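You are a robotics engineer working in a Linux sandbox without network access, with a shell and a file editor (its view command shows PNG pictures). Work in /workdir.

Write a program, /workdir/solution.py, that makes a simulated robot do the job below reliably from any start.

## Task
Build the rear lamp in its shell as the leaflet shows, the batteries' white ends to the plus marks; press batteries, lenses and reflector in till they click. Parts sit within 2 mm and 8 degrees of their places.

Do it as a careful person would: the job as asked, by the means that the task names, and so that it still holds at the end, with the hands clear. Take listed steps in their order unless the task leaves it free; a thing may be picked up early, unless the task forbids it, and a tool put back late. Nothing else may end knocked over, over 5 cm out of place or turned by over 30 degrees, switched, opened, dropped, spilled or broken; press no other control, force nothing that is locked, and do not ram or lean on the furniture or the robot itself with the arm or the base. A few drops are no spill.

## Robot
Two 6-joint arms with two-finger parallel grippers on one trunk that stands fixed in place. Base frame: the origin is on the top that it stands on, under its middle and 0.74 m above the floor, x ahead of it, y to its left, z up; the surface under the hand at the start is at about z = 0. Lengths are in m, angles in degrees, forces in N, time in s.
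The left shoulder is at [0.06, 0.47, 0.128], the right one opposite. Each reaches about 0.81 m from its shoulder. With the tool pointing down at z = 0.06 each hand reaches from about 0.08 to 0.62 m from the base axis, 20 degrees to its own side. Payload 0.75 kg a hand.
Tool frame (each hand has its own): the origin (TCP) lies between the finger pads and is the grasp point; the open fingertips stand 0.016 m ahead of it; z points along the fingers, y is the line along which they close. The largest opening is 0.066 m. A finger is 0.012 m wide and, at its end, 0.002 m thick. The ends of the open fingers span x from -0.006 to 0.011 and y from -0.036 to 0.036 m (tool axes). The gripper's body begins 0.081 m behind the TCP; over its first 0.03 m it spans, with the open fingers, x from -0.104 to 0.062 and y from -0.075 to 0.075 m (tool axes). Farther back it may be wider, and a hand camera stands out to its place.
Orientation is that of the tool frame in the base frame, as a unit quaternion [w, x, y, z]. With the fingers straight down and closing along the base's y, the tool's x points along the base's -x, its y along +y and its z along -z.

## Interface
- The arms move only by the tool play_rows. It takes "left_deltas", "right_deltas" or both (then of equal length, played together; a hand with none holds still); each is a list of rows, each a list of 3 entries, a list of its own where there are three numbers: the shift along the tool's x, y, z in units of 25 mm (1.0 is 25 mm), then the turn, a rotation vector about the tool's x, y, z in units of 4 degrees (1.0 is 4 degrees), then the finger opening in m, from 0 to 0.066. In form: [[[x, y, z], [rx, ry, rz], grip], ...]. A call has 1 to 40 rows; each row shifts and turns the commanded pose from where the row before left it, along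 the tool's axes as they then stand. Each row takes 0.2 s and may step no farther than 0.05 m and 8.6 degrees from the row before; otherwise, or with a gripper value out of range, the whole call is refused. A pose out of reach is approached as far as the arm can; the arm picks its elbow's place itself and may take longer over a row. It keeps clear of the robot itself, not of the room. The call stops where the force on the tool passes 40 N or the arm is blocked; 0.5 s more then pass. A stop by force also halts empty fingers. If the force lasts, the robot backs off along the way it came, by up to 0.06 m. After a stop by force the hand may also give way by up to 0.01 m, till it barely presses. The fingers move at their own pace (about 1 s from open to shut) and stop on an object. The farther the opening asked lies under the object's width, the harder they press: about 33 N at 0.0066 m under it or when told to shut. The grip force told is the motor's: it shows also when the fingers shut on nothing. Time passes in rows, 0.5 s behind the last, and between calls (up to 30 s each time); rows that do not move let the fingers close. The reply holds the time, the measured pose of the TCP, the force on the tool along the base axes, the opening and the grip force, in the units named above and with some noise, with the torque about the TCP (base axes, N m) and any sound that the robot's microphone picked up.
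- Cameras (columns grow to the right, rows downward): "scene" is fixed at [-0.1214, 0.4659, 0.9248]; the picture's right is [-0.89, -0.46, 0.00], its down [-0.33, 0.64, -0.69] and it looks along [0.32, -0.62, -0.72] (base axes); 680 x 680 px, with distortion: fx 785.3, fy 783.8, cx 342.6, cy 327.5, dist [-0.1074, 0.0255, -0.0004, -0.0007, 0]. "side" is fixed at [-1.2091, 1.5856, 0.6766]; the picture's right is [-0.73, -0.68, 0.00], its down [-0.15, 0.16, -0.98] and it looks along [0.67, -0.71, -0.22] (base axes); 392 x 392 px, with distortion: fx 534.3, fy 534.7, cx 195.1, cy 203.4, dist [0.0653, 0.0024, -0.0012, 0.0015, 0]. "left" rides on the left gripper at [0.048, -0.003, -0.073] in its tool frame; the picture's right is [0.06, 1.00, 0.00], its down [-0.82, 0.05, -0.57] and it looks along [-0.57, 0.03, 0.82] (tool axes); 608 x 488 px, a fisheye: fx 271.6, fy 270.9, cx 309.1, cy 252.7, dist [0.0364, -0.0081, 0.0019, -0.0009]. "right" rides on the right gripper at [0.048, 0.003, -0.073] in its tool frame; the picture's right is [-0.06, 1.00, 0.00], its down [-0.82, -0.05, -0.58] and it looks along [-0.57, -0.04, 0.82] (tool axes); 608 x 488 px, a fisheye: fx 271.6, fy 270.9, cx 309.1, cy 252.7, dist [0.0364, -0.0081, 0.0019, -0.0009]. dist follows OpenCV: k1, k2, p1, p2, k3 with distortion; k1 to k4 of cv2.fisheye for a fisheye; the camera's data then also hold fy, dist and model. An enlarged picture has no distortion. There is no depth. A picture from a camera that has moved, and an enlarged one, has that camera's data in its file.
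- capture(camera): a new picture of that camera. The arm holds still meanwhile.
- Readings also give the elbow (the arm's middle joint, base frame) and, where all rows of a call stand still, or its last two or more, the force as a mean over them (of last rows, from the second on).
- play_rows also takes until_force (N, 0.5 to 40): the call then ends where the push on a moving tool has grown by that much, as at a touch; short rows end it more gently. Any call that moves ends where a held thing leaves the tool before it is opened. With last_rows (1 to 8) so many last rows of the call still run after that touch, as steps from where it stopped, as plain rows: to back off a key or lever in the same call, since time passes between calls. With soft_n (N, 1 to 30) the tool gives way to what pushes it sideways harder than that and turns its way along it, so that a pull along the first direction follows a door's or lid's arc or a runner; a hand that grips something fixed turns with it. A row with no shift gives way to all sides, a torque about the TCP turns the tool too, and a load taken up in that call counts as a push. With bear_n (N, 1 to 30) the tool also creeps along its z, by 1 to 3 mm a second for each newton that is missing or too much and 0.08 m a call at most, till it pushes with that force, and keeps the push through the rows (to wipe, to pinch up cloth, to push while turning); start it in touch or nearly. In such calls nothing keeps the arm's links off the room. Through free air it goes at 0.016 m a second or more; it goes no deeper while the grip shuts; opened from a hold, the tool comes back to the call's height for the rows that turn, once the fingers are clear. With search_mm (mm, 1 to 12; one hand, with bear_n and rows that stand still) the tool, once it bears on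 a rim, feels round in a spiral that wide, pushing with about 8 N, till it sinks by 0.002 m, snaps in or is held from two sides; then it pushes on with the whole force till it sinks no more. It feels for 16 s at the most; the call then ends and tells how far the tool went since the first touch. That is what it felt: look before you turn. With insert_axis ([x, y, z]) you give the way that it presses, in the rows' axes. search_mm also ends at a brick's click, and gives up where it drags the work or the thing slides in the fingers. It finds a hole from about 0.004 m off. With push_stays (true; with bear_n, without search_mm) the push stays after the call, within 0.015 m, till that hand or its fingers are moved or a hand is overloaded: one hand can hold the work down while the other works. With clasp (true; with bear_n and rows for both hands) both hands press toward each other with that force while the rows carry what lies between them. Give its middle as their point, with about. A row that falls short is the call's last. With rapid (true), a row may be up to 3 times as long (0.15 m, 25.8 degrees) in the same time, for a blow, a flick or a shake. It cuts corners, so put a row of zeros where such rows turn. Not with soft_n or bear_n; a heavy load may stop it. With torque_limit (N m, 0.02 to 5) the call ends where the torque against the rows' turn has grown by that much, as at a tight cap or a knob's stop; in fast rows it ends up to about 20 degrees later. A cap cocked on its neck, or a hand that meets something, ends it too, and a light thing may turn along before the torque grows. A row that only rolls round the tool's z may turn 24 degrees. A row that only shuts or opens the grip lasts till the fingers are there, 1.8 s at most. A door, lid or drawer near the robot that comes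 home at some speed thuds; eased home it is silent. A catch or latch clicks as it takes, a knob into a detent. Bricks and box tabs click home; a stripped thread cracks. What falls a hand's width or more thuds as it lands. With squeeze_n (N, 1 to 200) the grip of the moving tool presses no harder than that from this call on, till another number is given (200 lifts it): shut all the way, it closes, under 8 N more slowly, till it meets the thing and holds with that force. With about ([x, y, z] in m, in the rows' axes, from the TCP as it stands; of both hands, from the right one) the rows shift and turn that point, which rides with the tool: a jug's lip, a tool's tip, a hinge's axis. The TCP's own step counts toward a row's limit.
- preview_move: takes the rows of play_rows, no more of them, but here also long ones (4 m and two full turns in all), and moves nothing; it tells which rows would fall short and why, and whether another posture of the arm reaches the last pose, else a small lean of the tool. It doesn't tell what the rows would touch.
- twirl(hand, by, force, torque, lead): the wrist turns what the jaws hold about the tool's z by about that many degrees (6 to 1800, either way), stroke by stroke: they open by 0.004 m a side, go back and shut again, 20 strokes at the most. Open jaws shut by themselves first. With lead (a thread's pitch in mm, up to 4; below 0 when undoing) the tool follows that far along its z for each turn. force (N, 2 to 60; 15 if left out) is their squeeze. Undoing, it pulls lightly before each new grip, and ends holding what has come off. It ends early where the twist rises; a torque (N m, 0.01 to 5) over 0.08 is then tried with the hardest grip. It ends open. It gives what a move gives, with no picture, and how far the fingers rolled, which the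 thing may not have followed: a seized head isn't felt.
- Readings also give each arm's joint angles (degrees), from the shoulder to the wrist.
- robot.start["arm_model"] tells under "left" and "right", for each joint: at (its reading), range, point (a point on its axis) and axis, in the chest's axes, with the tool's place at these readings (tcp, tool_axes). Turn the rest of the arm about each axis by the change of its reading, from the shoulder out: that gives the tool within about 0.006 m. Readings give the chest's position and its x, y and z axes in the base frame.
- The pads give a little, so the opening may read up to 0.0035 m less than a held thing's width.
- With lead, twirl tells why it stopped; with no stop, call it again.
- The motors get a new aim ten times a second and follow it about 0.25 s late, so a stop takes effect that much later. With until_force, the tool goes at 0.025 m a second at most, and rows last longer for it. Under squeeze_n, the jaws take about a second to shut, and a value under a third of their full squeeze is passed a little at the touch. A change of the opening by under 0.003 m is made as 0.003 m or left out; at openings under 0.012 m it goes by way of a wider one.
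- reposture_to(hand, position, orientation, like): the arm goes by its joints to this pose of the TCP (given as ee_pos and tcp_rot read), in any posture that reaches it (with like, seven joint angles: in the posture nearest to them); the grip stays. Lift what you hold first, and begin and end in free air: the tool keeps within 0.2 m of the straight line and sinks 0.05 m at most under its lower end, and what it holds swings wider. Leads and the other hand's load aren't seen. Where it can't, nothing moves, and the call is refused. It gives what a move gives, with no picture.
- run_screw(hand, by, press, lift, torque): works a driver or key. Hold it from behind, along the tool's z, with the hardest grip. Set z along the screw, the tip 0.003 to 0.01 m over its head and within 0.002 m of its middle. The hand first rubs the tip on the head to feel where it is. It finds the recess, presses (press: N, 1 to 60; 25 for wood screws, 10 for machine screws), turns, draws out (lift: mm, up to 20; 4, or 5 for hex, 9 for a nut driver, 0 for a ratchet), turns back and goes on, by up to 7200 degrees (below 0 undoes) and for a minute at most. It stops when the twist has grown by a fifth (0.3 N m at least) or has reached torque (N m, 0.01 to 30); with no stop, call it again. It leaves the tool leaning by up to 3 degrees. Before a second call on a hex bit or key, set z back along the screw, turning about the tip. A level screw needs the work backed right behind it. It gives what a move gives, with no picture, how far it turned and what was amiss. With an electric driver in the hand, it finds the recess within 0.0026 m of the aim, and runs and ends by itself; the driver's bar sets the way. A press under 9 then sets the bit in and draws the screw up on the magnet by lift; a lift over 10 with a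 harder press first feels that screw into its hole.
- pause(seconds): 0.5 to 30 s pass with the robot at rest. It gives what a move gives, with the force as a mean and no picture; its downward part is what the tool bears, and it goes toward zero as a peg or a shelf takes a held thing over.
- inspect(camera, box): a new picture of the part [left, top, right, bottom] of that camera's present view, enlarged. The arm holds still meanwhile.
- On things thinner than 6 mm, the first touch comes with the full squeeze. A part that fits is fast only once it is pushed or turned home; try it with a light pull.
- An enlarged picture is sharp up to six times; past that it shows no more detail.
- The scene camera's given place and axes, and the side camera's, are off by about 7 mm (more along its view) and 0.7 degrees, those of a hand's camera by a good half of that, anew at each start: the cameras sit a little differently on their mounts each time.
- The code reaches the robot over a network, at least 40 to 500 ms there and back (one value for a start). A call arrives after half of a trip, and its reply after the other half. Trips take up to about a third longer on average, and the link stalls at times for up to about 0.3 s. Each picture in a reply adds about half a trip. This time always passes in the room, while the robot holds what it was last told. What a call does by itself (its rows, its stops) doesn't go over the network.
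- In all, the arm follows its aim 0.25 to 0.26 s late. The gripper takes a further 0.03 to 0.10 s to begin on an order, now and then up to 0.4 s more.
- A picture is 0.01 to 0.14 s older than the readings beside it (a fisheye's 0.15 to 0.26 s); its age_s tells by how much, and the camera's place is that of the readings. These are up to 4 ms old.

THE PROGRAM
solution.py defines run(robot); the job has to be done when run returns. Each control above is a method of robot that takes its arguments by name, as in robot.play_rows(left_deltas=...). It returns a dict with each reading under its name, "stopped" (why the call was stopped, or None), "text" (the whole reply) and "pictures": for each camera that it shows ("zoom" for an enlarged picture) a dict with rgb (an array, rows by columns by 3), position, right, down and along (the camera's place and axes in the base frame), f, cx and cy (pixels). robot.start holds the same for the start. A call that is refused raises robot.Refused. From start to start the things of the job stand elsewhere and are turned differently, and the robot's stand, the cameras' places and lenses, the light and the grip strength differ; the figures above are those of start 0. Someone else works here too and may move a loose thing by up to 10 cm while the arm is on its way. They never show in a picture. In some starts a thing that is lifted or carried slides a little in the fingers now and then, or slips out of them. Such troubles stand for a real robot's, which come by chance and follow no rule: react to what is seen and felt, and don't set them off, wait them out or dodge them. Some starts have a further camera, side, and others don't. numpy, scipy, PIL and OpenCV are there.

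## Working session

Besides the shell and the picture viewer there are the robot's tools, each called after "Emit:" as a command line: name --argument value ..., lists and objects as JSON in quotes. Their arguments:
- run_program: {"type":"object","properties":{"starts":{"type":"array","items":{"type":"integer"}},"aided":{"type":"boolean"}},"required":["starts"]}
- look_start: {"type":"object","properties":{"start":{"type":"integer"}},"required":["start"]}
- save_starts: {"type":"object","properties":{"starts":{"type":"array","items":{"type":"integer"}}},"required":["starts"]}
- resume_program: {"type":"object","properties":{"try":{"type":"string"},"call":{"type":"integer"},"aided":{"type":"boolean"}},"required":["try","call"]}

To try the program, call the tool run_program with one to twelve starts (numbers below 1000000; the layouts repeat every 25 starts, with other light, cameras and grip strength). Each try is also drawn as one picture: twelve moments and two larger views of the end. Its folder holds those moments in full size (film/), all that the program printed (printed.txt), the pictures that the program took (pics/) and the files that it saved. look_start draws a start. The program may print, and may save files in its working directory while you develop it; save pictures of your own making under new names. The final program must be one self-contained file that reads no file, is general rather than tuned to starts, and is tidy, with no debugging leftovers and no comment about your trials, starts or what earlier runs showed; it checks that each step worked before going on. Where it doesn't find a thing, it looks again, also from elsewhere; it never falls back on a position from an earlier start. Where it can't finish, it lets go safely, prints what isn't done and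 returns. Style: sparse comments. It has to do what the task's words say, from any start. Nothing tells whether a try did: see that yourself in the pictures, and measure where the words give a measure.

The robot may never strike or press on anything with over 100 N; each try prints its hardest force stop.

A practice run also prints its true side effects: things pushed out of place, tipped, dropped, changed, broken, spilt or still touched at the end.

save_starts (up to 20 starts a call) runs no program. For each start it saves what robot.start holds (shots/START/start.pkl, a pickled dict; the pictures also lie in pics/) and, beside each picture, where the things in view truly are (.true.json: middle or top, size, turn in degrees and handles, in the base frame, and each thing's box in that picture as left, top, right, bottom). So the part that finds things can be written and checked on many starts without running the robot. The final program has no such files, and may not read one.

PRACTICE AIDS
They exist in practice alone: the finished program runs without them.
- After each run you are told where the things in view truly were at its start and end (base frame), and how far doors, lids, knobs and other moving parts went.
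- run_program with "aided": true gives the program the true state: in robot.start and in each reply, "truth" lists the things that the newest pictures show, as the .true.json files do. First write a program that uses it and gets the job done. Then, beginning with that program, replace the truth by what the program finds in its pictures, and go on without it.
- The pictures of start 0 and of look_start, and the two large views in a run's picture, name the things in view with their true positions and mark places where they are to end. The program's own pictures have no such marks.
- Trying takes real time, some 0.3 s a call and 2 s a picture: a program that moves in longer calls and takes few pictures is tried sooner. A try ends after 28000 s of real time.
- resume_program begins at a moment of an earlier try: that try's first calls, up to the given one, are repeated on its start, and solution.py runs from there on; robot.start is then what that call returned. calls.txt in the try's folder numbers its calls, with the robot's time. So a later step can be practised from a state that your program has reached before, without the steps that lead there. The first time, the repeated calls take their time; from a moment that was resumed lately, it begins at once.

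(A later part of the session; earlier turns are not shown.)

View /workdir/v/a.png

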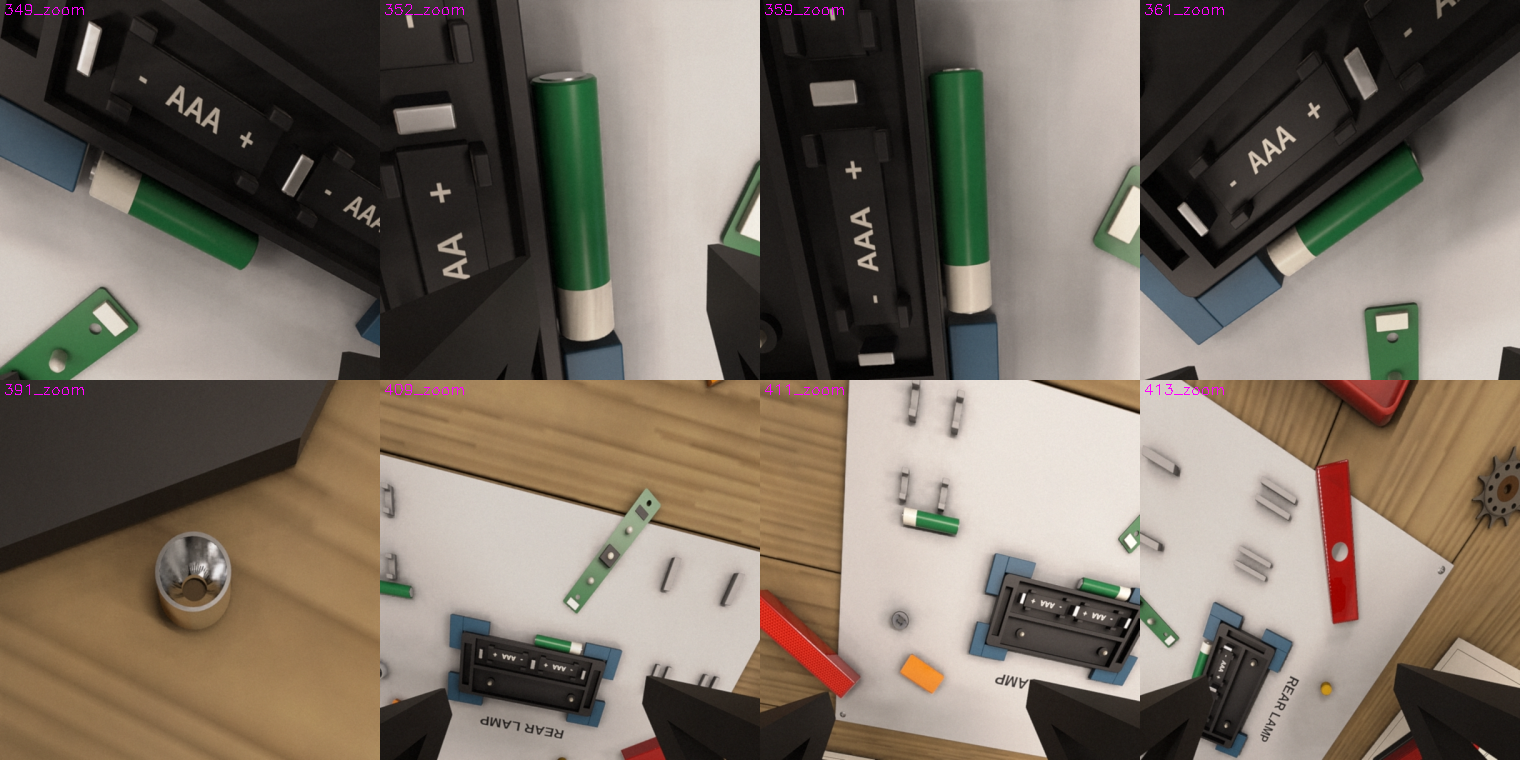

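```bash
cd /workdir && cmp solution.py old/final5.py && echo same; cat x24.py; sed -n 1,80p runs/083_start284/log.txt | cut -c1-220
```

```text
same


CASES = [(BATTERY, (-29, 0), 0), (BATTERY, (-29, 20), 0), (BATTERY, (29, -12), 180), (BATTERY, (-41, 62), 0), (BATTERY, (0, -80), 90), (BATTERY, (-29, -32), 0),
         (CUP, (-29, 0), 0), (CUP, (29, 10), 180), (BUTTON, (-29, 0), 0), (BUTTON, (29, -15), 180)]
_take = Job.take
def take(self, part, move, gap):
    note('TAKE', part.kind.name, part.kind.grasps.index(move.grasp) if move.grasp in part.kind.grasps else -1, 'cost', move.cost, 'at', carry(inv(self.plan.shell), part.middle), 'axis', (inv(self.plan.shell) @ part.T)[:3, 2], 'grip', (inv(self.plan.shell) @ part.T @ move.hold)[:3, 2:].T.ravel())
    _take(self, part, move, gap)
Job.take = take
def build(self):
    park_left(self.robot); self.find_shell(); self.calibrate(); self.find_fingers(); self.survey()
    arm, plan, last = self.arm, self.plan, {}
    fixed = list(plan.fixed)
    for kind, (x, y), way in CASES:
        plan.fixed = list(fixed)
        step = self.step = Step(kind, next(s for s in self.steps if s.kind is kind).seat)
        d, r = turn(Z, way) @ X, kind.high[0]
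        spot = np.r_[x, y, 0] - d * (r + 24)
        try:
            for _ in range(3):
                part = self.find(kind)
                Ts = [resting(kind, X, carry(plan.shell, spot), yaw) for yaw in range(0, 360, 5)]
                Ts = [T for T in Ts if abs(T[:3, 2] @ plan.shell[:3, :3] @ d) < 0.05]
                move = min((plan.best_move(part, T, kind.grasps[0], 50) for T in Ts), key=lambda m: m.cost)
                if np.isfinite(move.cost): break
                self.restage(part, plan.shell @ step.seat, np.inf, 7)
            self.take(part, move, 7); self.put_down(move.end)
            yaw = min((way, way + 180), key=lambda a: plan.costs(plan.shell @ pose(spot + 30 * Z, hand_down(a)))[1])
            G = lambda s, z: plan.shell @ pose(spot + s * d + z * Z, hand_down(yaw))
            arm.opening = 22 if kind is BATTERY else 2
            plan.loose = [p for p in plan.loose if p is not part]
            plan.go(G(-r - 14, 20)); arm.follow(arm.line(G(-r - 14, 2)), 3); arm.settle(G(-r - 14, 2), 1)
            arm.follow(arm.line(G(24 - r - 6.5 - (8 if y == -32 else 0), 2)), 1.2)
            arm.follow(arm.line(G(8 - r - 6, 4)), 3); arm.follow(arm.line(G(8 - r - 6, 40)), 6)
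            plan.loose.append(Part(kind, shifted(part.T, 24 * plan.shell[:3, :3] @ d), 3))
        except Trouble as t:
            note('SETUP FAILED', t); self.recover(); continue
        note('CASE', kind.name, x, y)
        done = False
        for k in range(6):
            try:
                part = self.find(kind)
                goal = plan.shell @ step.seat
                cost = plan.best_move(part, goal, kind.grasps[0], kind.lean).cost
                note('DIRECT', cost)
                if not (cost > (5.5 if k == 0 else 7) and self.restage(part, goal, cost, 7)):
                    move = plan.best_move(part, goal, kind.grasps[0], kind.lean)
                    self.take(part, move, 7)
                    spots = self.plan.shell @ pose((-85, 20, 0))
                    self.put_down(shifted(part.T, (spots[:3, 3] - part.middle) * (1, 1, 0)))
                done = True
                break
            except Trouble as t:
                note('TROUBLE', t); self.recover()
        print(kind.name, x, y, 'ok' if done else 'FAILED', k)
    raise Lost('probe')
Job.build = build
  0 spot 1.3074204 [ 315.13 -194.84   10.  ] -2
  1   first 0.80 [-0.4  -0.32 -2.72  3.65  2.57 -0.69]
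  1 facing [47.23 17.4 ]
  2   shell 0.78 [ 2.93  2.05 -0.22  0.25  0.64 -0.39]
  3   shell 0.69 [-0.41  0.48  0.87  0.1   0.23  0.16]
  4   shell 0.73 [ 0.78  0.63 -0.24  0.16  0.41 -0.1 ]
  5   shell 0.78 [ 0.   -0.19 -0.13 -0.2   0.43  0.06]
  6   shell 0.77 [-0.05  0.15  0.03  0.11  0.42  0.02]
  7   shell 0.79 [ 0.31  0.02  0.13  0.14  0.31 -0.05]
  8   shell 0.72 [-0.12  0.13 -0.01 -0.05  0.23  0.09]
  9   shell 0.75 [ 0.29  0.27  0.23  0.11 -0.01  0.02]
 10 fingers 0.92 [-0.57  0.91  5.36 -0.29  0.43  0.16]
 12   SLID 16 0.33 0.27
 12   SLID 20 0.35 0.33
 12   SLID -24 0.48 0.43
 12   SLID 16 0.37 0.31
 12   SLID 20 0.40 0.37
 13   SLID -28 0.36 0.30
 13   SLID -28 0.40 0.27
 13   SLID -24 0.42 0.40
 13   SLID -20 0.45 0.42
 13   SLID -28 0.45 0.34
 13   SLID -28 0.54 0.34
 15   SLID -12 0.49 0.39
 15   SLID -12 0.49 0.39
 15   SLID -12 0.49 0.39
 15   SLID -12 0.48 0.40
 15   SLID -8 0.48 0.48
 15   SLID -12 0.52 0.46
 15   SLID -12 0.53 0.46
 15   SLID -12 0.52 0.46
 15   SLID -12 0.52 0.45
 18   saw lamp lens [ 408.24 -469.64   11.61] 0.60
 18   saw lamp lens [  88.07 -237.98   11.69] 0.43
 18   saw lamp lens [323.02  41.99  14.85] 0.26
 18   saw lamp lens [ 393.1  -476.03    9.44] 0.22
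 18   saw lamp lens [360.13  86.68   8.85] 0.18
 18   saw lamp lens [325.97 109.    12.68] 0.13
 18   saw reflector [ 408.34 -469.46   12.83] 0.61
 18   saw reflector [  87.3  -237.8    12.68] 0.43
 18   saw reflector [277.    42.01  16.53] 0.27
 18   saw reflector [ 392.67 -475.84   10.22] 0.23
 18   saw reflector [360.04  86.4    9.72] 0.21
 18   saw reflector [315.57 110.33  10.79] 0.14
 18   saw circuit board [332.36 -48.27  12.99] 0.59
 18   saw circuit board [374.79 -36.75  15.54] 0.09
 18   saw side lens [ 406.43 -131.63    4.56] 0.75
 18   saw side lens [ 125.66 -116.48    6.29] 0.60
 18   saw battery [ 276.94 -375.61    6.43] 0.78
 18   saw battery [ 239.24 -296.38    1.85] 0.69
 18   saw battery [307.64 -56.37   7.53] 0.48
 18   saw battery [293.3  -47.43   5.08] 0.30
 18   saw battery [294.49 -75.27   6.96] 0.15
 18   saw battery [362.4  -42.33   5.5 ] 0.11
 18   saw button [ 160.92 -193.32    8.9 ] 0.76
 18   saw mirror cup [143.91 -31.56   6.8 ] 0.53
 18   saw mirror cup [ 233.06 -229.01    7.18] 0.36
 18   saw mirror cup [ 388.32 -187.28    4.49] 0.23
 18   saw mirror cup [ 222.34 -371.37    6.07] 0.19
 18   saw mirror cup [ 217.67 -345.54    7.97] 0.18
 18   saw mirror cup [ 369.63 -142.05    5.6 ] 0.17
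 19   ways [(0.28, [0.1, -1.0, 0.0]), (0.14, [-0.1, 1.0, -0.0])]
 19   preview [ 45.56   7.68 132.24 -23.44  64.01 -32.6 ] every row is in reach
 19 TAKE battery 0 cost 9.55 at [ -53.41 -159.67    4.47] axis [ 0.14 -0.99  0.05] grip [   0.08   -0.53   -0.84  -53.21 -161.01    2.37]
 20   over 0.64 [-0.1   0.44 -0.62  0.46  0.07  0.12]
 20    REPLY ['stopped in row 6 (right hand): the force on the tool passed its limit at 40 N (the readings are from after the stop); the commanded pose is now the measured one'] stopped in row 6 (right hand): the force o
 20 SETUP FAILED the arm stopped: stopped in row 6 (right hand): the force on the tool passed its limit at 40 N (the readings are from after the stop); the commanded pose is now the measured one
 21   ways [(0.07, [0.1, -1.0, 0.0]), (-0.07, [-0.1, 1.0, -0.0])]
 22   ways [(0.33, [0.1, -1.0, 0.0])]
 22   preview [   8.14   -6.22  143.68   31.73   45.44 -108.23] every row is in reach
 22 TAKE battery 0 cost 10.28 at [ -53.76 -159.39    4.15] axis [ 0.15 -0.99  0.02] grip [  -0.05    0.32   -0.95  -54.69 -153.16    1.65]
 23   over 0.72 [-0.17  0.28 -0.37  0.06 -0.01 -0.84]
 23    REPLY ['stopped in row 7 (right hand): the force on the tool passed its limit at 45 N (the readings are from after the stop); the commanded pose is now the measured one'] stopped in row 7 (right hand): the force o
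 23 SETUP FAILED the arm stopped: stopped in row 7 (right hand): the force on the tool passed its limit at 45 N (the readings are from after the stop); the commanded pose is now the measured one
 24   ways [(0.06, [0.1, -1.0, 0.0]), (-0.07, [-0.1, 1.0, -0.0])]
 25   ways [(0.32, [0.1, -1.0, 0.0])]
 25   preview [ 47.49   9.9  131.21 -25.14  66.6  -30.15] every row is in reach
 25 TAKE battery 0 cost 9.98 at [ -53.98 -159.54    4.42] axis [ 0.15 -0.99  0.02] grip [   0.09   -0.59   -0.8   -53.75 -161.01    2.52]
 26   over 0.63 [ 0.03  0.4  -0.67 -0.13 -0.03 -0.33]
 26   at [ 0.66  0.69 -6.43  0.33  0.07 -0.4 ] [-7.9 -0.1 26.2]
```

```bash
cd /workdir && diff -r old/src_1310 src | head -100
```

```text
diff -r old/src_1310/c_models.py src/c_models.py
184a185,189
> def aside(aims, shift):
>     """Aims that are off centre either way, for a part that lies against something."""
>     return [pose(side * shift) @ aim for aim in aims for side in (-1, 1)]
> 
> 
201c206
<            (Grasp(15.6, ANY, at(6.8), 3),), lean=50, entry=7.5)
---
>            (Grasp(15.6, ANY, at(6.8), 3), Grasp(10, ANY, pose(5 * Z) @ END_ON, 2, 2.5)), lean=50, entry=7.5)
203c208,209
<               (Grasp(11.6, ANY, at(7.5), 3), Grasp(12, ANY, pose(6 * Z) @ END_ON, 2, 2.5)), lean=50, entry=4.5)
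---
>               (Grasp(11.6, ANY, at(7.5), 3), Grasp(12, ANY, pose(6 * Z) @ END_ON, 2, 2.5),
>                Grasp(12, ANY, aside(pose(6 * Z) @ END_ON, 2.5 * X), 2, 3)), lean=50, entry=4.5)
206c212,213
<                 Grasp(44.3, ANY, END_ON, 2.5, 1.3)), lean=20, entry=8, release=-2, press=(16, 0))
---
>                 Grasp(44.3, ANY, END_ON, 2.5, 1.3), Grasp(44.3, ANY, aside(END_ON, 3 * X), 2.5, 2),
>                 Grasp(10.3, ANY, aside(at(-16, 0, 16), 2.5 * Y), 2.5, 2.3)), lean=20, entry=8, release=-2, press=(16, 0))
diff -r old/src_1310/f_plan.py src/f_plan.py
187c187
<             others.append(Box(self.shell, (-29, -68, 0), (29, 68, RIM), 3))
---
>             others.append(Box(self.shell, (-29, -68, -RIM), (29, 68, RIM), 3))
190c190
<         return sum(6 * np.clip(1 - other.distance(fingers).min(-1) / other.room, 0, 2) ** 2
---
>         return sum(6 * np.clip(1 - other.distance(fingers).min(-1) / other.room, 0, 3) ** 2
```

```bash
cd /workdir && sed -n 80,150p runs/083_start284/log.txt | cut -c1-200; cat src/f_plan.py
```

```text
 26   at [ 0.66  0.69 -6.43  0.33  0.07 -0.4 ] [-7.9 -0.1 26.2]
 26 SETUP FAILED something is in the way of the fingers
 27   ways [(0.07, [0.1, -1.0, 0.0]), (-0.06, [-0.1, 1.0, -0.0])]
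 28   ways [(0.33, [0.1, -1.0, 0.0])]
 28   preview [ 45.15   6.83 132.84 -22.97  63.01 -33.61] every row is in reach
 28 TAKE battery 0 cost 9.70 at [ -54.11 -159.65    4.33] axis [ 0.15 -0.99  0.02] grip [   0.08   -0.52   -0.85  -53.91 -160.93    2.19]
 29   over 0.65 [ 0.33  0.37 -0.65 -0.45 -0.07 -0.24]
 29    REPLY ['stopped in row 6 (right hand): the force on the tool passed its limit at 40 N (the readings are from after the stop); the commanded pose is now the measured one'] stopped in row 6 (righ
 29 SETUP FAILED the arm stopped: stopped in row 6 (right hand): the force on the tool passed its limit at 40 N (the readings are from after the stop); the commanded pose is now the measured one
 30   ways [(0.07, [0.1, -1.0, 0.0]), (-0.06, [-0.1, 1.0, -0.0])]
 31   ways [(0.33, [0.1, -1.0, 0.0])]
 31   preview [   8.22   -6.22  143.62   31.55   45.44 -108.04] every row is in reach
 31   preview [  6.79  -5.8  143.7   30.89  45.45  70.92] every row is in reach
 31 TAKE battery 0 cost 10.63 at [ -53.55 -159.47    4.21] axis [ 0.15 -0.99  0.03] grip [  -0.05    0.31   -0.95  -54.49 -153.25    1.69]
 32   over 0.72 [ 0.16  0.1  -0.24  0.46  0.04 -0.9 ]
 32    REPLY ['stopped in row 7 (right hand): the force on the tool passed its limit at 42 N (the readings are from after the stop); the commanded pose is now the measured one'] stopped in row 7 (righ
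 32 SETUP FAILED the arm stopped: stopped in row 7 (right hand): the force on the tool passed its limit at 42 N (the readings are from after the stop); the commanded pose is now the measured one
 33   ways [(0.28, [0.1, -1.0, 0.0]), (0.14, [-0.1, 1.0, 0.0])]
 33   preview [ 47.85  10.83 130.57 -25.45  67.64 -29.23] every row is in reach
 33   preview [  3.45  -4.87 144.07  35.89  46.73  64.29] every row is in reach
 33 TAKE battery 0 cost 10.72 at [ -53.52 -159.43    4.54] axis [ 0.14 -0.99  0.05] grip [   0.09   -0.6    -0.79  -53.3  -160.94    2.56]
 34   over 0.63 [-0.3   0.1  -1.15  0.57  0.08  0.17]
 34   at [ 0.31  0.62 -7.06  0.42 -0.08 -0.4 ] [-6.1 -0.4 27.9]
 34 SETUP FAILED something is in the way of the fingers
 35   ways [(0.34, [0.0, -0.0, 1.0])]
 35   preview [  57.72   30.94  102.97   63.32   64.99 -126.78] every row is in reach
 35 TAKE mirror cup 0 cost 5.63 at [-189.91  183.11    0.64] axis [ 0.01 -0.    1.  ] grip [  -0.67    0.38   -0.64 -191.92  184.25    0.53]
 36   over 0.69 [-0.25  0.08  0.7  -0.03 -0.27 -0.  ]
 36   at [-1.04  0.11 -2.6  -0.08  0.05 -0.04] [0.4 1.1 3.2]
 36   at [ 0.14  0.49  0.22 -0.04  0.02 -0.02] [1.4 0.1 3.1]
 36   width 14.30 33.30 [ 0.47  0.42  0.69  0.02 -0.22  0.14]
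 37   held 0.60 [ 0.65  0.01 -0.25  0.06  0.61 -0.06]
 37   held 0.60 [ 0.76  0.01 -0.46  0.06  0.67 -0.06]
 37   held 0.63 [ 1.66  0.01  1.14 -0.02 11.94  0.02]
 38   held 0.62 [ 0.12 -0.   -0.19 -0.01  0.32  0.01]
 38   held 0.61 [ 0.15  0.   -0.26 -0.    0.33  0.  ]
 38   held 0.68 [ 1.05  0.02  1.23 -0.   11.32  0.02]
 38     low 11.57 [ -0.49   0.14 -10.75   0.37   0.  ] [0.8 2.1 3.9]
 38     low 8.71 [-0.76  1.37 -1.46  0.46  0.11] [ 5.4  8.3 -3.2]
 38     low 6.68 [-2.04  0.37 -0.19  0.2  -0.  ] [ 3.9  6.8 -3.5]
 38     low 4.36 [-0.36 -0.33  0.22  0.31 -0.06] [0.2 0.3 1.5]
 38     low 0.74 [-0.57 -0.2   0.13  0.36 -0.1 ] [ 0.1 -1.1  2.5]
 38     low -0.91 [-0.88 -0.49 -0.27  0.13 -0.09] [-1.1 -1.8  2.7]
 38 CASE mirror cup -29 0
 39   ways [(-0.3, [-0.1, 0.2, 1.0])]
 40   ways [(0.36, [0.0, -0.0, 1.0])]
 40   preview [ 52.98   2.59 129.26   4.56  47.91 114.57] every row is in reach
 40 DIRECT 0.00
 40 TAKE mirror cup 0 cost 0.00 at [-98.69 -12.89   4.61] axis [-0. -0.  1.] grip [  0.     0.    -1.   -98.69 -12.88   3.41]
 41   over 0.82 [ 0.24 -0.07 -0.17 -0.19  0.06  0.  ]
 41   at [-0.16 -0.43 -1.71 -0.1   0.05  0.29] [1.5 0.9 2.5]
 41   at [ 0.26  0.15  0.9   0.18 -0.17 -0.21] [-0.8 -0.8  1.9]
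 41   at [-0.09  0.12  0.1   0.05 -0.09  0.06] [ 3.9  4.  -2.3]
 41   width 13.70 33.00 [-0.6  -0.45 -0.64 -0.19  0.11  0.05]
 42   held 0.75 [ 0.23  0.07 -0.38 -0.1   0.05 -0.  ]
 42   held 0.75 [ 0.25  0.07 -0.42 -0.09  0.07 -0.  ]
 42   held 0.75 [ 0.25  0.07 -0.42 -0.09  0.07 -0.  ]
 43   held 0.73 [ 0.03  0.   -0.06 -0.03  0.04 -0.  ]
 43   held 0.73 [ 0.03  0.   -0.07 -0.03  0.04 -0.  ]
 43   held 0.73 [ 0.04  0.   -0.07 -0.03  0.04 -0.  ]
 43     low 12.96 [-0.84  0.6  -0.09  0.34  0.47] [1.2 0.9 4.1]
 43     low 10.77 [-0.87  0.14  0.11  0.16 -0.02] [0.2 0.3 3.5]
 43     low 9.01 [-0.53  0.36  0.13  0.11 -0.01] [0.1 0.8 3.2]
 43     low 6.98 [ 1.2  -0.28 -0.08 -0.35 -0.05] [1.  0.6 2.8]
 43     low 4.52 [ 0.38 -0.66 -0.09  0.13  0.09] [0.  0.5 4.2]
 43     low 2.64 [ 0.52 -0.63 -0.07  0.1   0.09] [1.5 0.5 3.9]
 43     low 0.17 [ 0.41 -0.11 -0.12  0.19  0.1 ] [ 0.  -0.6  6.4]
 43     low 0.28 [ 0.96  0.75  0.23 -0.13 -0.02] [ 0.9  0.6 14.9]
 43     low 0.28 [ 0.96  0.79  0.13 -0.34 -0.08] [ 2.6  2.9 10.7]
 43     low 0.41 [ 0.97  0.71 -0.09 -0.21 -0.14] [-2.  -3.   3.4]
 43     low 0.24 [ 1.02  0.76  0.13  0.08 -0.11] [-0.1 -0.7 12. ]


# ---------------------------------------------------------------- choosing postures and ways

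class Box:
    """Something in the way, which the fingers keep room from."""

    def __init__(self, T, low, high, room):
        self.T, self.low, self.high, self.room = T, np.array(low), np.array(high), room

    @property
    def middle(self):
        return carry(self.T, (self.low + self.high) / 2)

    def distance(self, points):
        out = abs(carry(inv(self.T), points) - (self.low + self.high) / 2) - (self.high - self.low) / 2
        return norm(np.maximum(out, 0), axis=-1) + np.minimum(out.max(-1), 0)


class Part(Box):
    """A part, or what may be one: merit tells how well the pictures bear it out."""

    def __init__(self, kind, T, merit=1.0, room=5):
        super().__init__(T, kind.low, kind.high, room)
        self.kind, self.merit = kind, merit


@dataclass
class Move:
    cost: float = np.inf
    grasp: Grasp = None
    hold: np.ndarray = None  # the grip in the part's frame
    end: np.ndarray = None   # where the part goes


def trunk_gap(G):
    """How far the hand is from the trunk, a foot with a post that leans backward."""
    x, y, z = np.moveaxis(carry(G, OUTLINE), -1, 0)
    return (np.hypot(x + 0.58 * np.maximum(z - 100, 0), y) - np.interp(z, (45, 70, 110), (58, 46, 32))).min(-1)


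def push_over(G):
    """Two poses by which a leaning hand pushes a part over: the upper finger comes onto it, and then draws off level."""
    down = -np.sign(G[2, 1]) * G[:3, 1]
    return shifted(G, 4.5 * down), shifted(G, 4.5 * down + 24 * unit(down * (1, 1, 0)))


class Planner:
    """Keeps the hand clear of the table, the parts, the robot's own posts and the leaflets behind the mat."""

    def __init__(self, arm, steps):
        self.arm, self.body, self.steps = arm, arm.body, steps
        self.fixed, self.loose, self.strayed, self.answers = [], [], pose(), {}

    @property
    def shell(self):
        return self.body.fixture @ self.strayed

    @property
    def fitted(self):
        return [Part(step.kind, self.shell @ step.seat, room=2) for step in self.steps if step.placed]

    @property
    def likely(self):
        return [part for part in self.loose if part.merit > 0.3]

    def in_shell(self, part):
        return (abs(carry(inv(self.shell), part.middle)[:2]) < (30, 69)).all()

    def ground(self, kind, place):
        """The height of what a loose part lies on there: the bench, the shell's floor or the board."""
        x, y, _ = carry(inv(self.shell), place)
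        if kind.long or abs(x) > 29 or abs(y) > 58:
            return self.shell[2, 3] - 2
        return self.shell[2, 3] + (BOARD_SEAT[2, 3] + 1.6 if x > 0 and self.steps[0].placed else FLOOR + 2)

    def clearance(self, G):
        points = carry(G, BULK)
        gaps = [points[..., 2] - 5, norm(points[..., :2] - self.arm.chain.points[0, :2], axis=-1) - 75]
        if self.body.fixture is not None:
            x, y, z = np.moveaxis(carry(inv(self.body.fixture), points), -1, 0)
            gaps[0] = z
            gaps += [np.maximum(z - 30, np.maximum(abs(x) - 30, abs(y) - 70)), 0.9 * (self.back - 30 - points[..., 0]) + 0.45 * z]
        return np.minimum(np.min(gaps + [part.distance(points) for part in self.likely], axis=(0, -1)), trunk_gap(G))

    @property
    def back(self):
        """Where the leaflets stand."""
        return self.body.fixture[0, 3] + 190

    def costs(self, G):
        """The postures for a stack of grip poses, and how awkward each is."""
        q, room = self.body.reach(G)
        gap = self.clearance(G)
        elbow = q[..., 2] - np.clip(q[..., 2], STRETCHED, FOLDED)
        cost = np.maximum(1 - room / 15, 0) + 2 * np.maximum(1 - gap / 30, 0) ** 2 + (elbow / 15) ** 2
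        return q, np.where((room > 2) & (gap > 6), cost, np.inf)

    def outward(self, G):
        """Away from the arm's own base or the trunk: of length one close to them, and nil farther off."""
        base, trunk = (G[:3, 3] - self.arm.chain.points[0]) * (1, 1, 0), G[:3, 3] * (1, 1, 0)
        return unit(base) * ramp(norm(base), 220, 150) + unit(trunk) * ramp(norm(trunk), 170, 110)

    def above(self, G, height):
        """Over G, and clear of the robot's own body. The last of the way down lies in the plane between the fingers."""
        out, height = self.outward(G), max(height, 0)
        return shifted(G, height * (Z + 0.8 * out) - 0.8 * min(height, 12) * (out @ G[:3, 1]) * G[:3, 1])

    def rise(self, q, height):
        """The postures from q up to that height. A stretched arm gets there by its shoulder."""
        G = self.body.grip(q)
        if q[2] > STRETCHED:
            with suppress(Unreachable):
                return self.arm.line(self.above(G, height - G[2, 3]), q)
        return [q - (0, max(height - G[2, 3], 0) / 9, 0, 0, 0, 0)]

    def allows(self, G):
        """Asks the robot whether it can come down to G, with room to spare from its own body."""
        if G.tobytes() not in self.answers:
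            near = shifted(G, -8 * self.outward(G))
            down = self.body.reach(np.array([self.above(near, height) for height in (60, 28, 12, 0)]))[0]
            over = np.linspace(self.arm.q, down[0], 5)[1:-1]
            self.answers[G.tobytes()] = max(self.arm.preview(np.r_[over, down]), default=0) <= len(over)
        return self.answers[G.tobytes()]

    def way(self, postures):
        """Through these postures by the joints, at an even height."""
        path = np.concatenate([np.linspace(a, b, int(abs(b - a).max() / 4) + 2)[1:] for a, b in zip(postures, postures[1:])])
        G = self.body.grip(path)
        ends = self.body.grip(np.array([postures[0], postures[-1]]))[:, 2, 3]
        G[:, 2, 3] = np.maximum(G[:, 2, 3], np.linspace(*ends, len(path) + 1)[1:])
        lifted, reached = self.body.solve(G, path)
        return list(np.where(reached[:, None], lifted, path)), self.clearance(G).min()

    def go(self, G):
        """Up, over and down to G."""
        arm = self.arm
        q, room = self.body.reach(G)
        if room < 0 or self.clearance(G) < 0:
            raise Unreachable('out of reach')
        now = arm.grip
        if norm(apart(G, now)[[0, 1, 3, 4, 5]]) < 12 and abs(q - arm.q).max() < 60:
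            arm.follow(arm.line(G), 10)
            return
        up, down = self.rise(arm.q, TRAVEL), [q] + self.rise(q, TRAVEL)
        over, gap = self.way([up[-1], down[-1]])
        if gap < min(20, self.clearance(np.array([now, G])).min() - 2):
            hub = self.body.reach(pose(np.r_[MIDDLE, 115], hand_down(0)))[0]
            over = self.way([up[-1], np.r_[hub[:5], up[-1][5]], np.r_[hub[:5], q[5]], down[-1]])[0]
        arm.follow(up + over + down[-2::-1])

    def gaze(self, point, distance, pitch=0, yaw=None):
        """Goes where the camera sees the point from about that far, clear of the fingers."""
        options = np.array(list(product(range(-180, 180, 15), pitch + np.array([0, 15, -15, 30, -30, -45]), (1, 1.25, 1.6))))
        G = np.array([pose(point, hand_down(y, p)) @ pose(-CAMERA - far * distance * turn(Y, -8) @ Z) for y, p, far in options])
        q, cost = self.costs(G)
        yaws, pitches, far = options.T
        cost += abs(pitches - pitch) / 15 + 10 * (far - 1) + np.where((G[:, 2, 3] < 38) | (q[:, 2] > FOLDED), np.inf, 0)
        cost += abs(q - self.arm.q).max(1) / 200 if yaw is None else abs(wrap(yaws - yaw)) / 30
        if not np.isfinite(cost.min()):
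            raise Unreachable('nowhere to look from')
        self.go(G[cost.argmin()])

    def hold_costs(self, part, grasp, lean, taking):
        """The holds of a part where it lies (taking) or where it is to go, and how awkward each is."""
        G = part.T @ pose(R=turn(Z, grasp.skew * taking)) @ grasp.holds
        tips = carry(G, FINGER_TIP[:2])[..., 2].min(-1) - abs(G[..., 2, 1]) * grasp.width / 2
        lowest = part.middle[2] - 1.2 if part.kind is BOARD else part.kind.bottom(part.T) + 0.7
        G[..., 2, 3] += np.maximum(lowest - tips, 0) * taking
        tilt = np.degrees(np.arccos(np.clip(-G[..., 2, 2], -1, 1)))
        camera_low = -np.degrees(np.arcsin(G[..., 2, 0].clip(-1, 1)))
        able = (tilt < lean + 1) & (abs(G[..., 2, 1]) < 0.42) & (taking | (camera_low < 21))
        cost = np.where(able, (tilt / 30) ** 2 + 8 * abs(G[..., 2, 1]) + grasp.costs, np.inf)
        if able.any():
            cost[able] += self.costs(G[able])[1] + self.costs(shifted(G[able], 35 * Z))[1] / 2
        if able.any() and (taking or lean > 20):
            cost[able] += self.crowding(part, grasp, G[able])
        return G, cost

    def crowding(self, part, grasp, G):
        """How much the things around a part are in the fingers' way."""
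        corners = np.concatenate([finger_corners(grasp.width + gap, back)
                                  for gap, back in ((1, 0), (6, 0), (6, 7), (6, 14), (6, 22))])
        fingers = carry(G, np.r_[corners, (corners + np.roll(corners, 1, 1)) / 2].reshape(-1, 3))
        others = self.fixed + self.likely + [p for p in self.fitted if p.kind is not BOARD]
        if not self.in_shell(part):
            others.append(Box(self.shell, (-29, -68, -RIM), (29, 68, RIM), 3))
        elif self.steps[0].placed and (part.kind is CUP or part.kind is BUTTON and part.T[2, 2] < 0.7):
            others.append(Box(self.shell @ BOARD_SEAT, (-5.9, -5.9, 0), (5.9, 5.9, 11.6), 6))
        return sum(6 * np.clip(1 - other.distance(fingers).min(-1) / other.room, 0, 3) ** 2
                   for other in others if other is not part and other.distance(part.middle) < 40 + part.high.max())

    def best_move(self, part, goal, grasp, lean, ask=True):
        """The hold that best suits both taking a part and putting it at the goal."""
        G, take = self.hold_costs(part, grasp, 52, True)
        put = self.hold_costs(Part(part.kind, goal), grasp, lean, False)[1]
        turns = grasp.spins[None] - grasp.spins[:, None]
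        cost = np.where((turns % part.kind.fold == 0)[..., None], take[:, None] + put[None], np.inf)
        if part.kind is BOARD:
            cost[1::2] += 0.5
        for _ in range(80):
            a, b, k = np.unravel_index(cost.argmin(), cost.shape)
            if not ask or np.isinf(cost.min()) or self.allows(G[a, k]):
                return Move(cost.min(), grasp, inv(part.T) @ G[a, k], goal @ pose(R=turn(Z, turns[a, b])))
            cost[a, :, k] = np.inf
        return Move()

    def best_stage(self, part, goal, spots):
        """The move that lays a part down so that it can be taken for its goal, and the cost of the move after it."""
        kind, stages, best, least = part.kind, [], (Move(), np.inf), np.inf
        for spot, up in product(spots, kind.rests[:2 if kind.round else 1]):
            for yaw in range(0, 360, 360 if kind.round and up[2] else 20):
                T = resting(kind, up, spot, yaw)
                stages.append((self.best_move(Part(kind, T), goal, kind.grasps[0], kind.lean, False).cost, T))
        for grasp, (after, T) in product(kind.grasps, sorted(stages, key=lambda stage: stage[0])):
            if after + 2 * grasp.costs.min() < least and after + self.best_move(part, T, grasp, 50, False).cost < least:
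                move = self.best_move(part, T, grasp, 50)
                if after + move.cost < least:
                    best, least = (move, after), after + move.cost - 0.1
        return best

    def best_edge(self, part, hold, roll, spots):
        """Where to set a fallen part on its edge, with room for the hand to lean over and draw off; else where to lay it."""
        rolls, places, yaws = zip(*product((roll - 50 * np.sign(roll), roll), spots, range(0, 360, 15)))
        Ts = np.array([resting(part.kind, (Z @ turn(X, r)).round(9), p, yaw) for r, p, yaw in zip(rolls, places, yaws)])
        flanks = np.concatenate([np.linspace((0, 18 * side, 0), (0, 75 * side, -97), 9) for side in (-1, 1)])
        swept, cost = np.r_[part.kind.corners, carry(hold, flanks)], 10.0 * np.equal(rolls, roll)
        others = [p for p in self.fixed + self.likely + [Box(self.shell, (-29, -68, 0), (29, 68, 25), 3)] if p is not part]
        for T in Ts, np.array([push_over(T @ hold)[1] @ inv(hold) for T in Ts]):
            gap = np.min([other.distance(carry(T, swept)) for other in others], axis=(0, 2))
            cost += self.costs(T @ hold)[1] + 4 * np.maximum(1 - gap / 16, 0) ** 2
        for k in np.argsort(cost)[:12]:
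            if np.isfinite(cost[k]) and self.allows(Ts[k] @ hold):
                note('  edge', cost[k], Ts[k][:3, 3], heading(Ts[k][:3, 0]))  #D
                return Ts[k]
        raise Unreachable(f'there is no room to turn the {part.kind.name} over')
```

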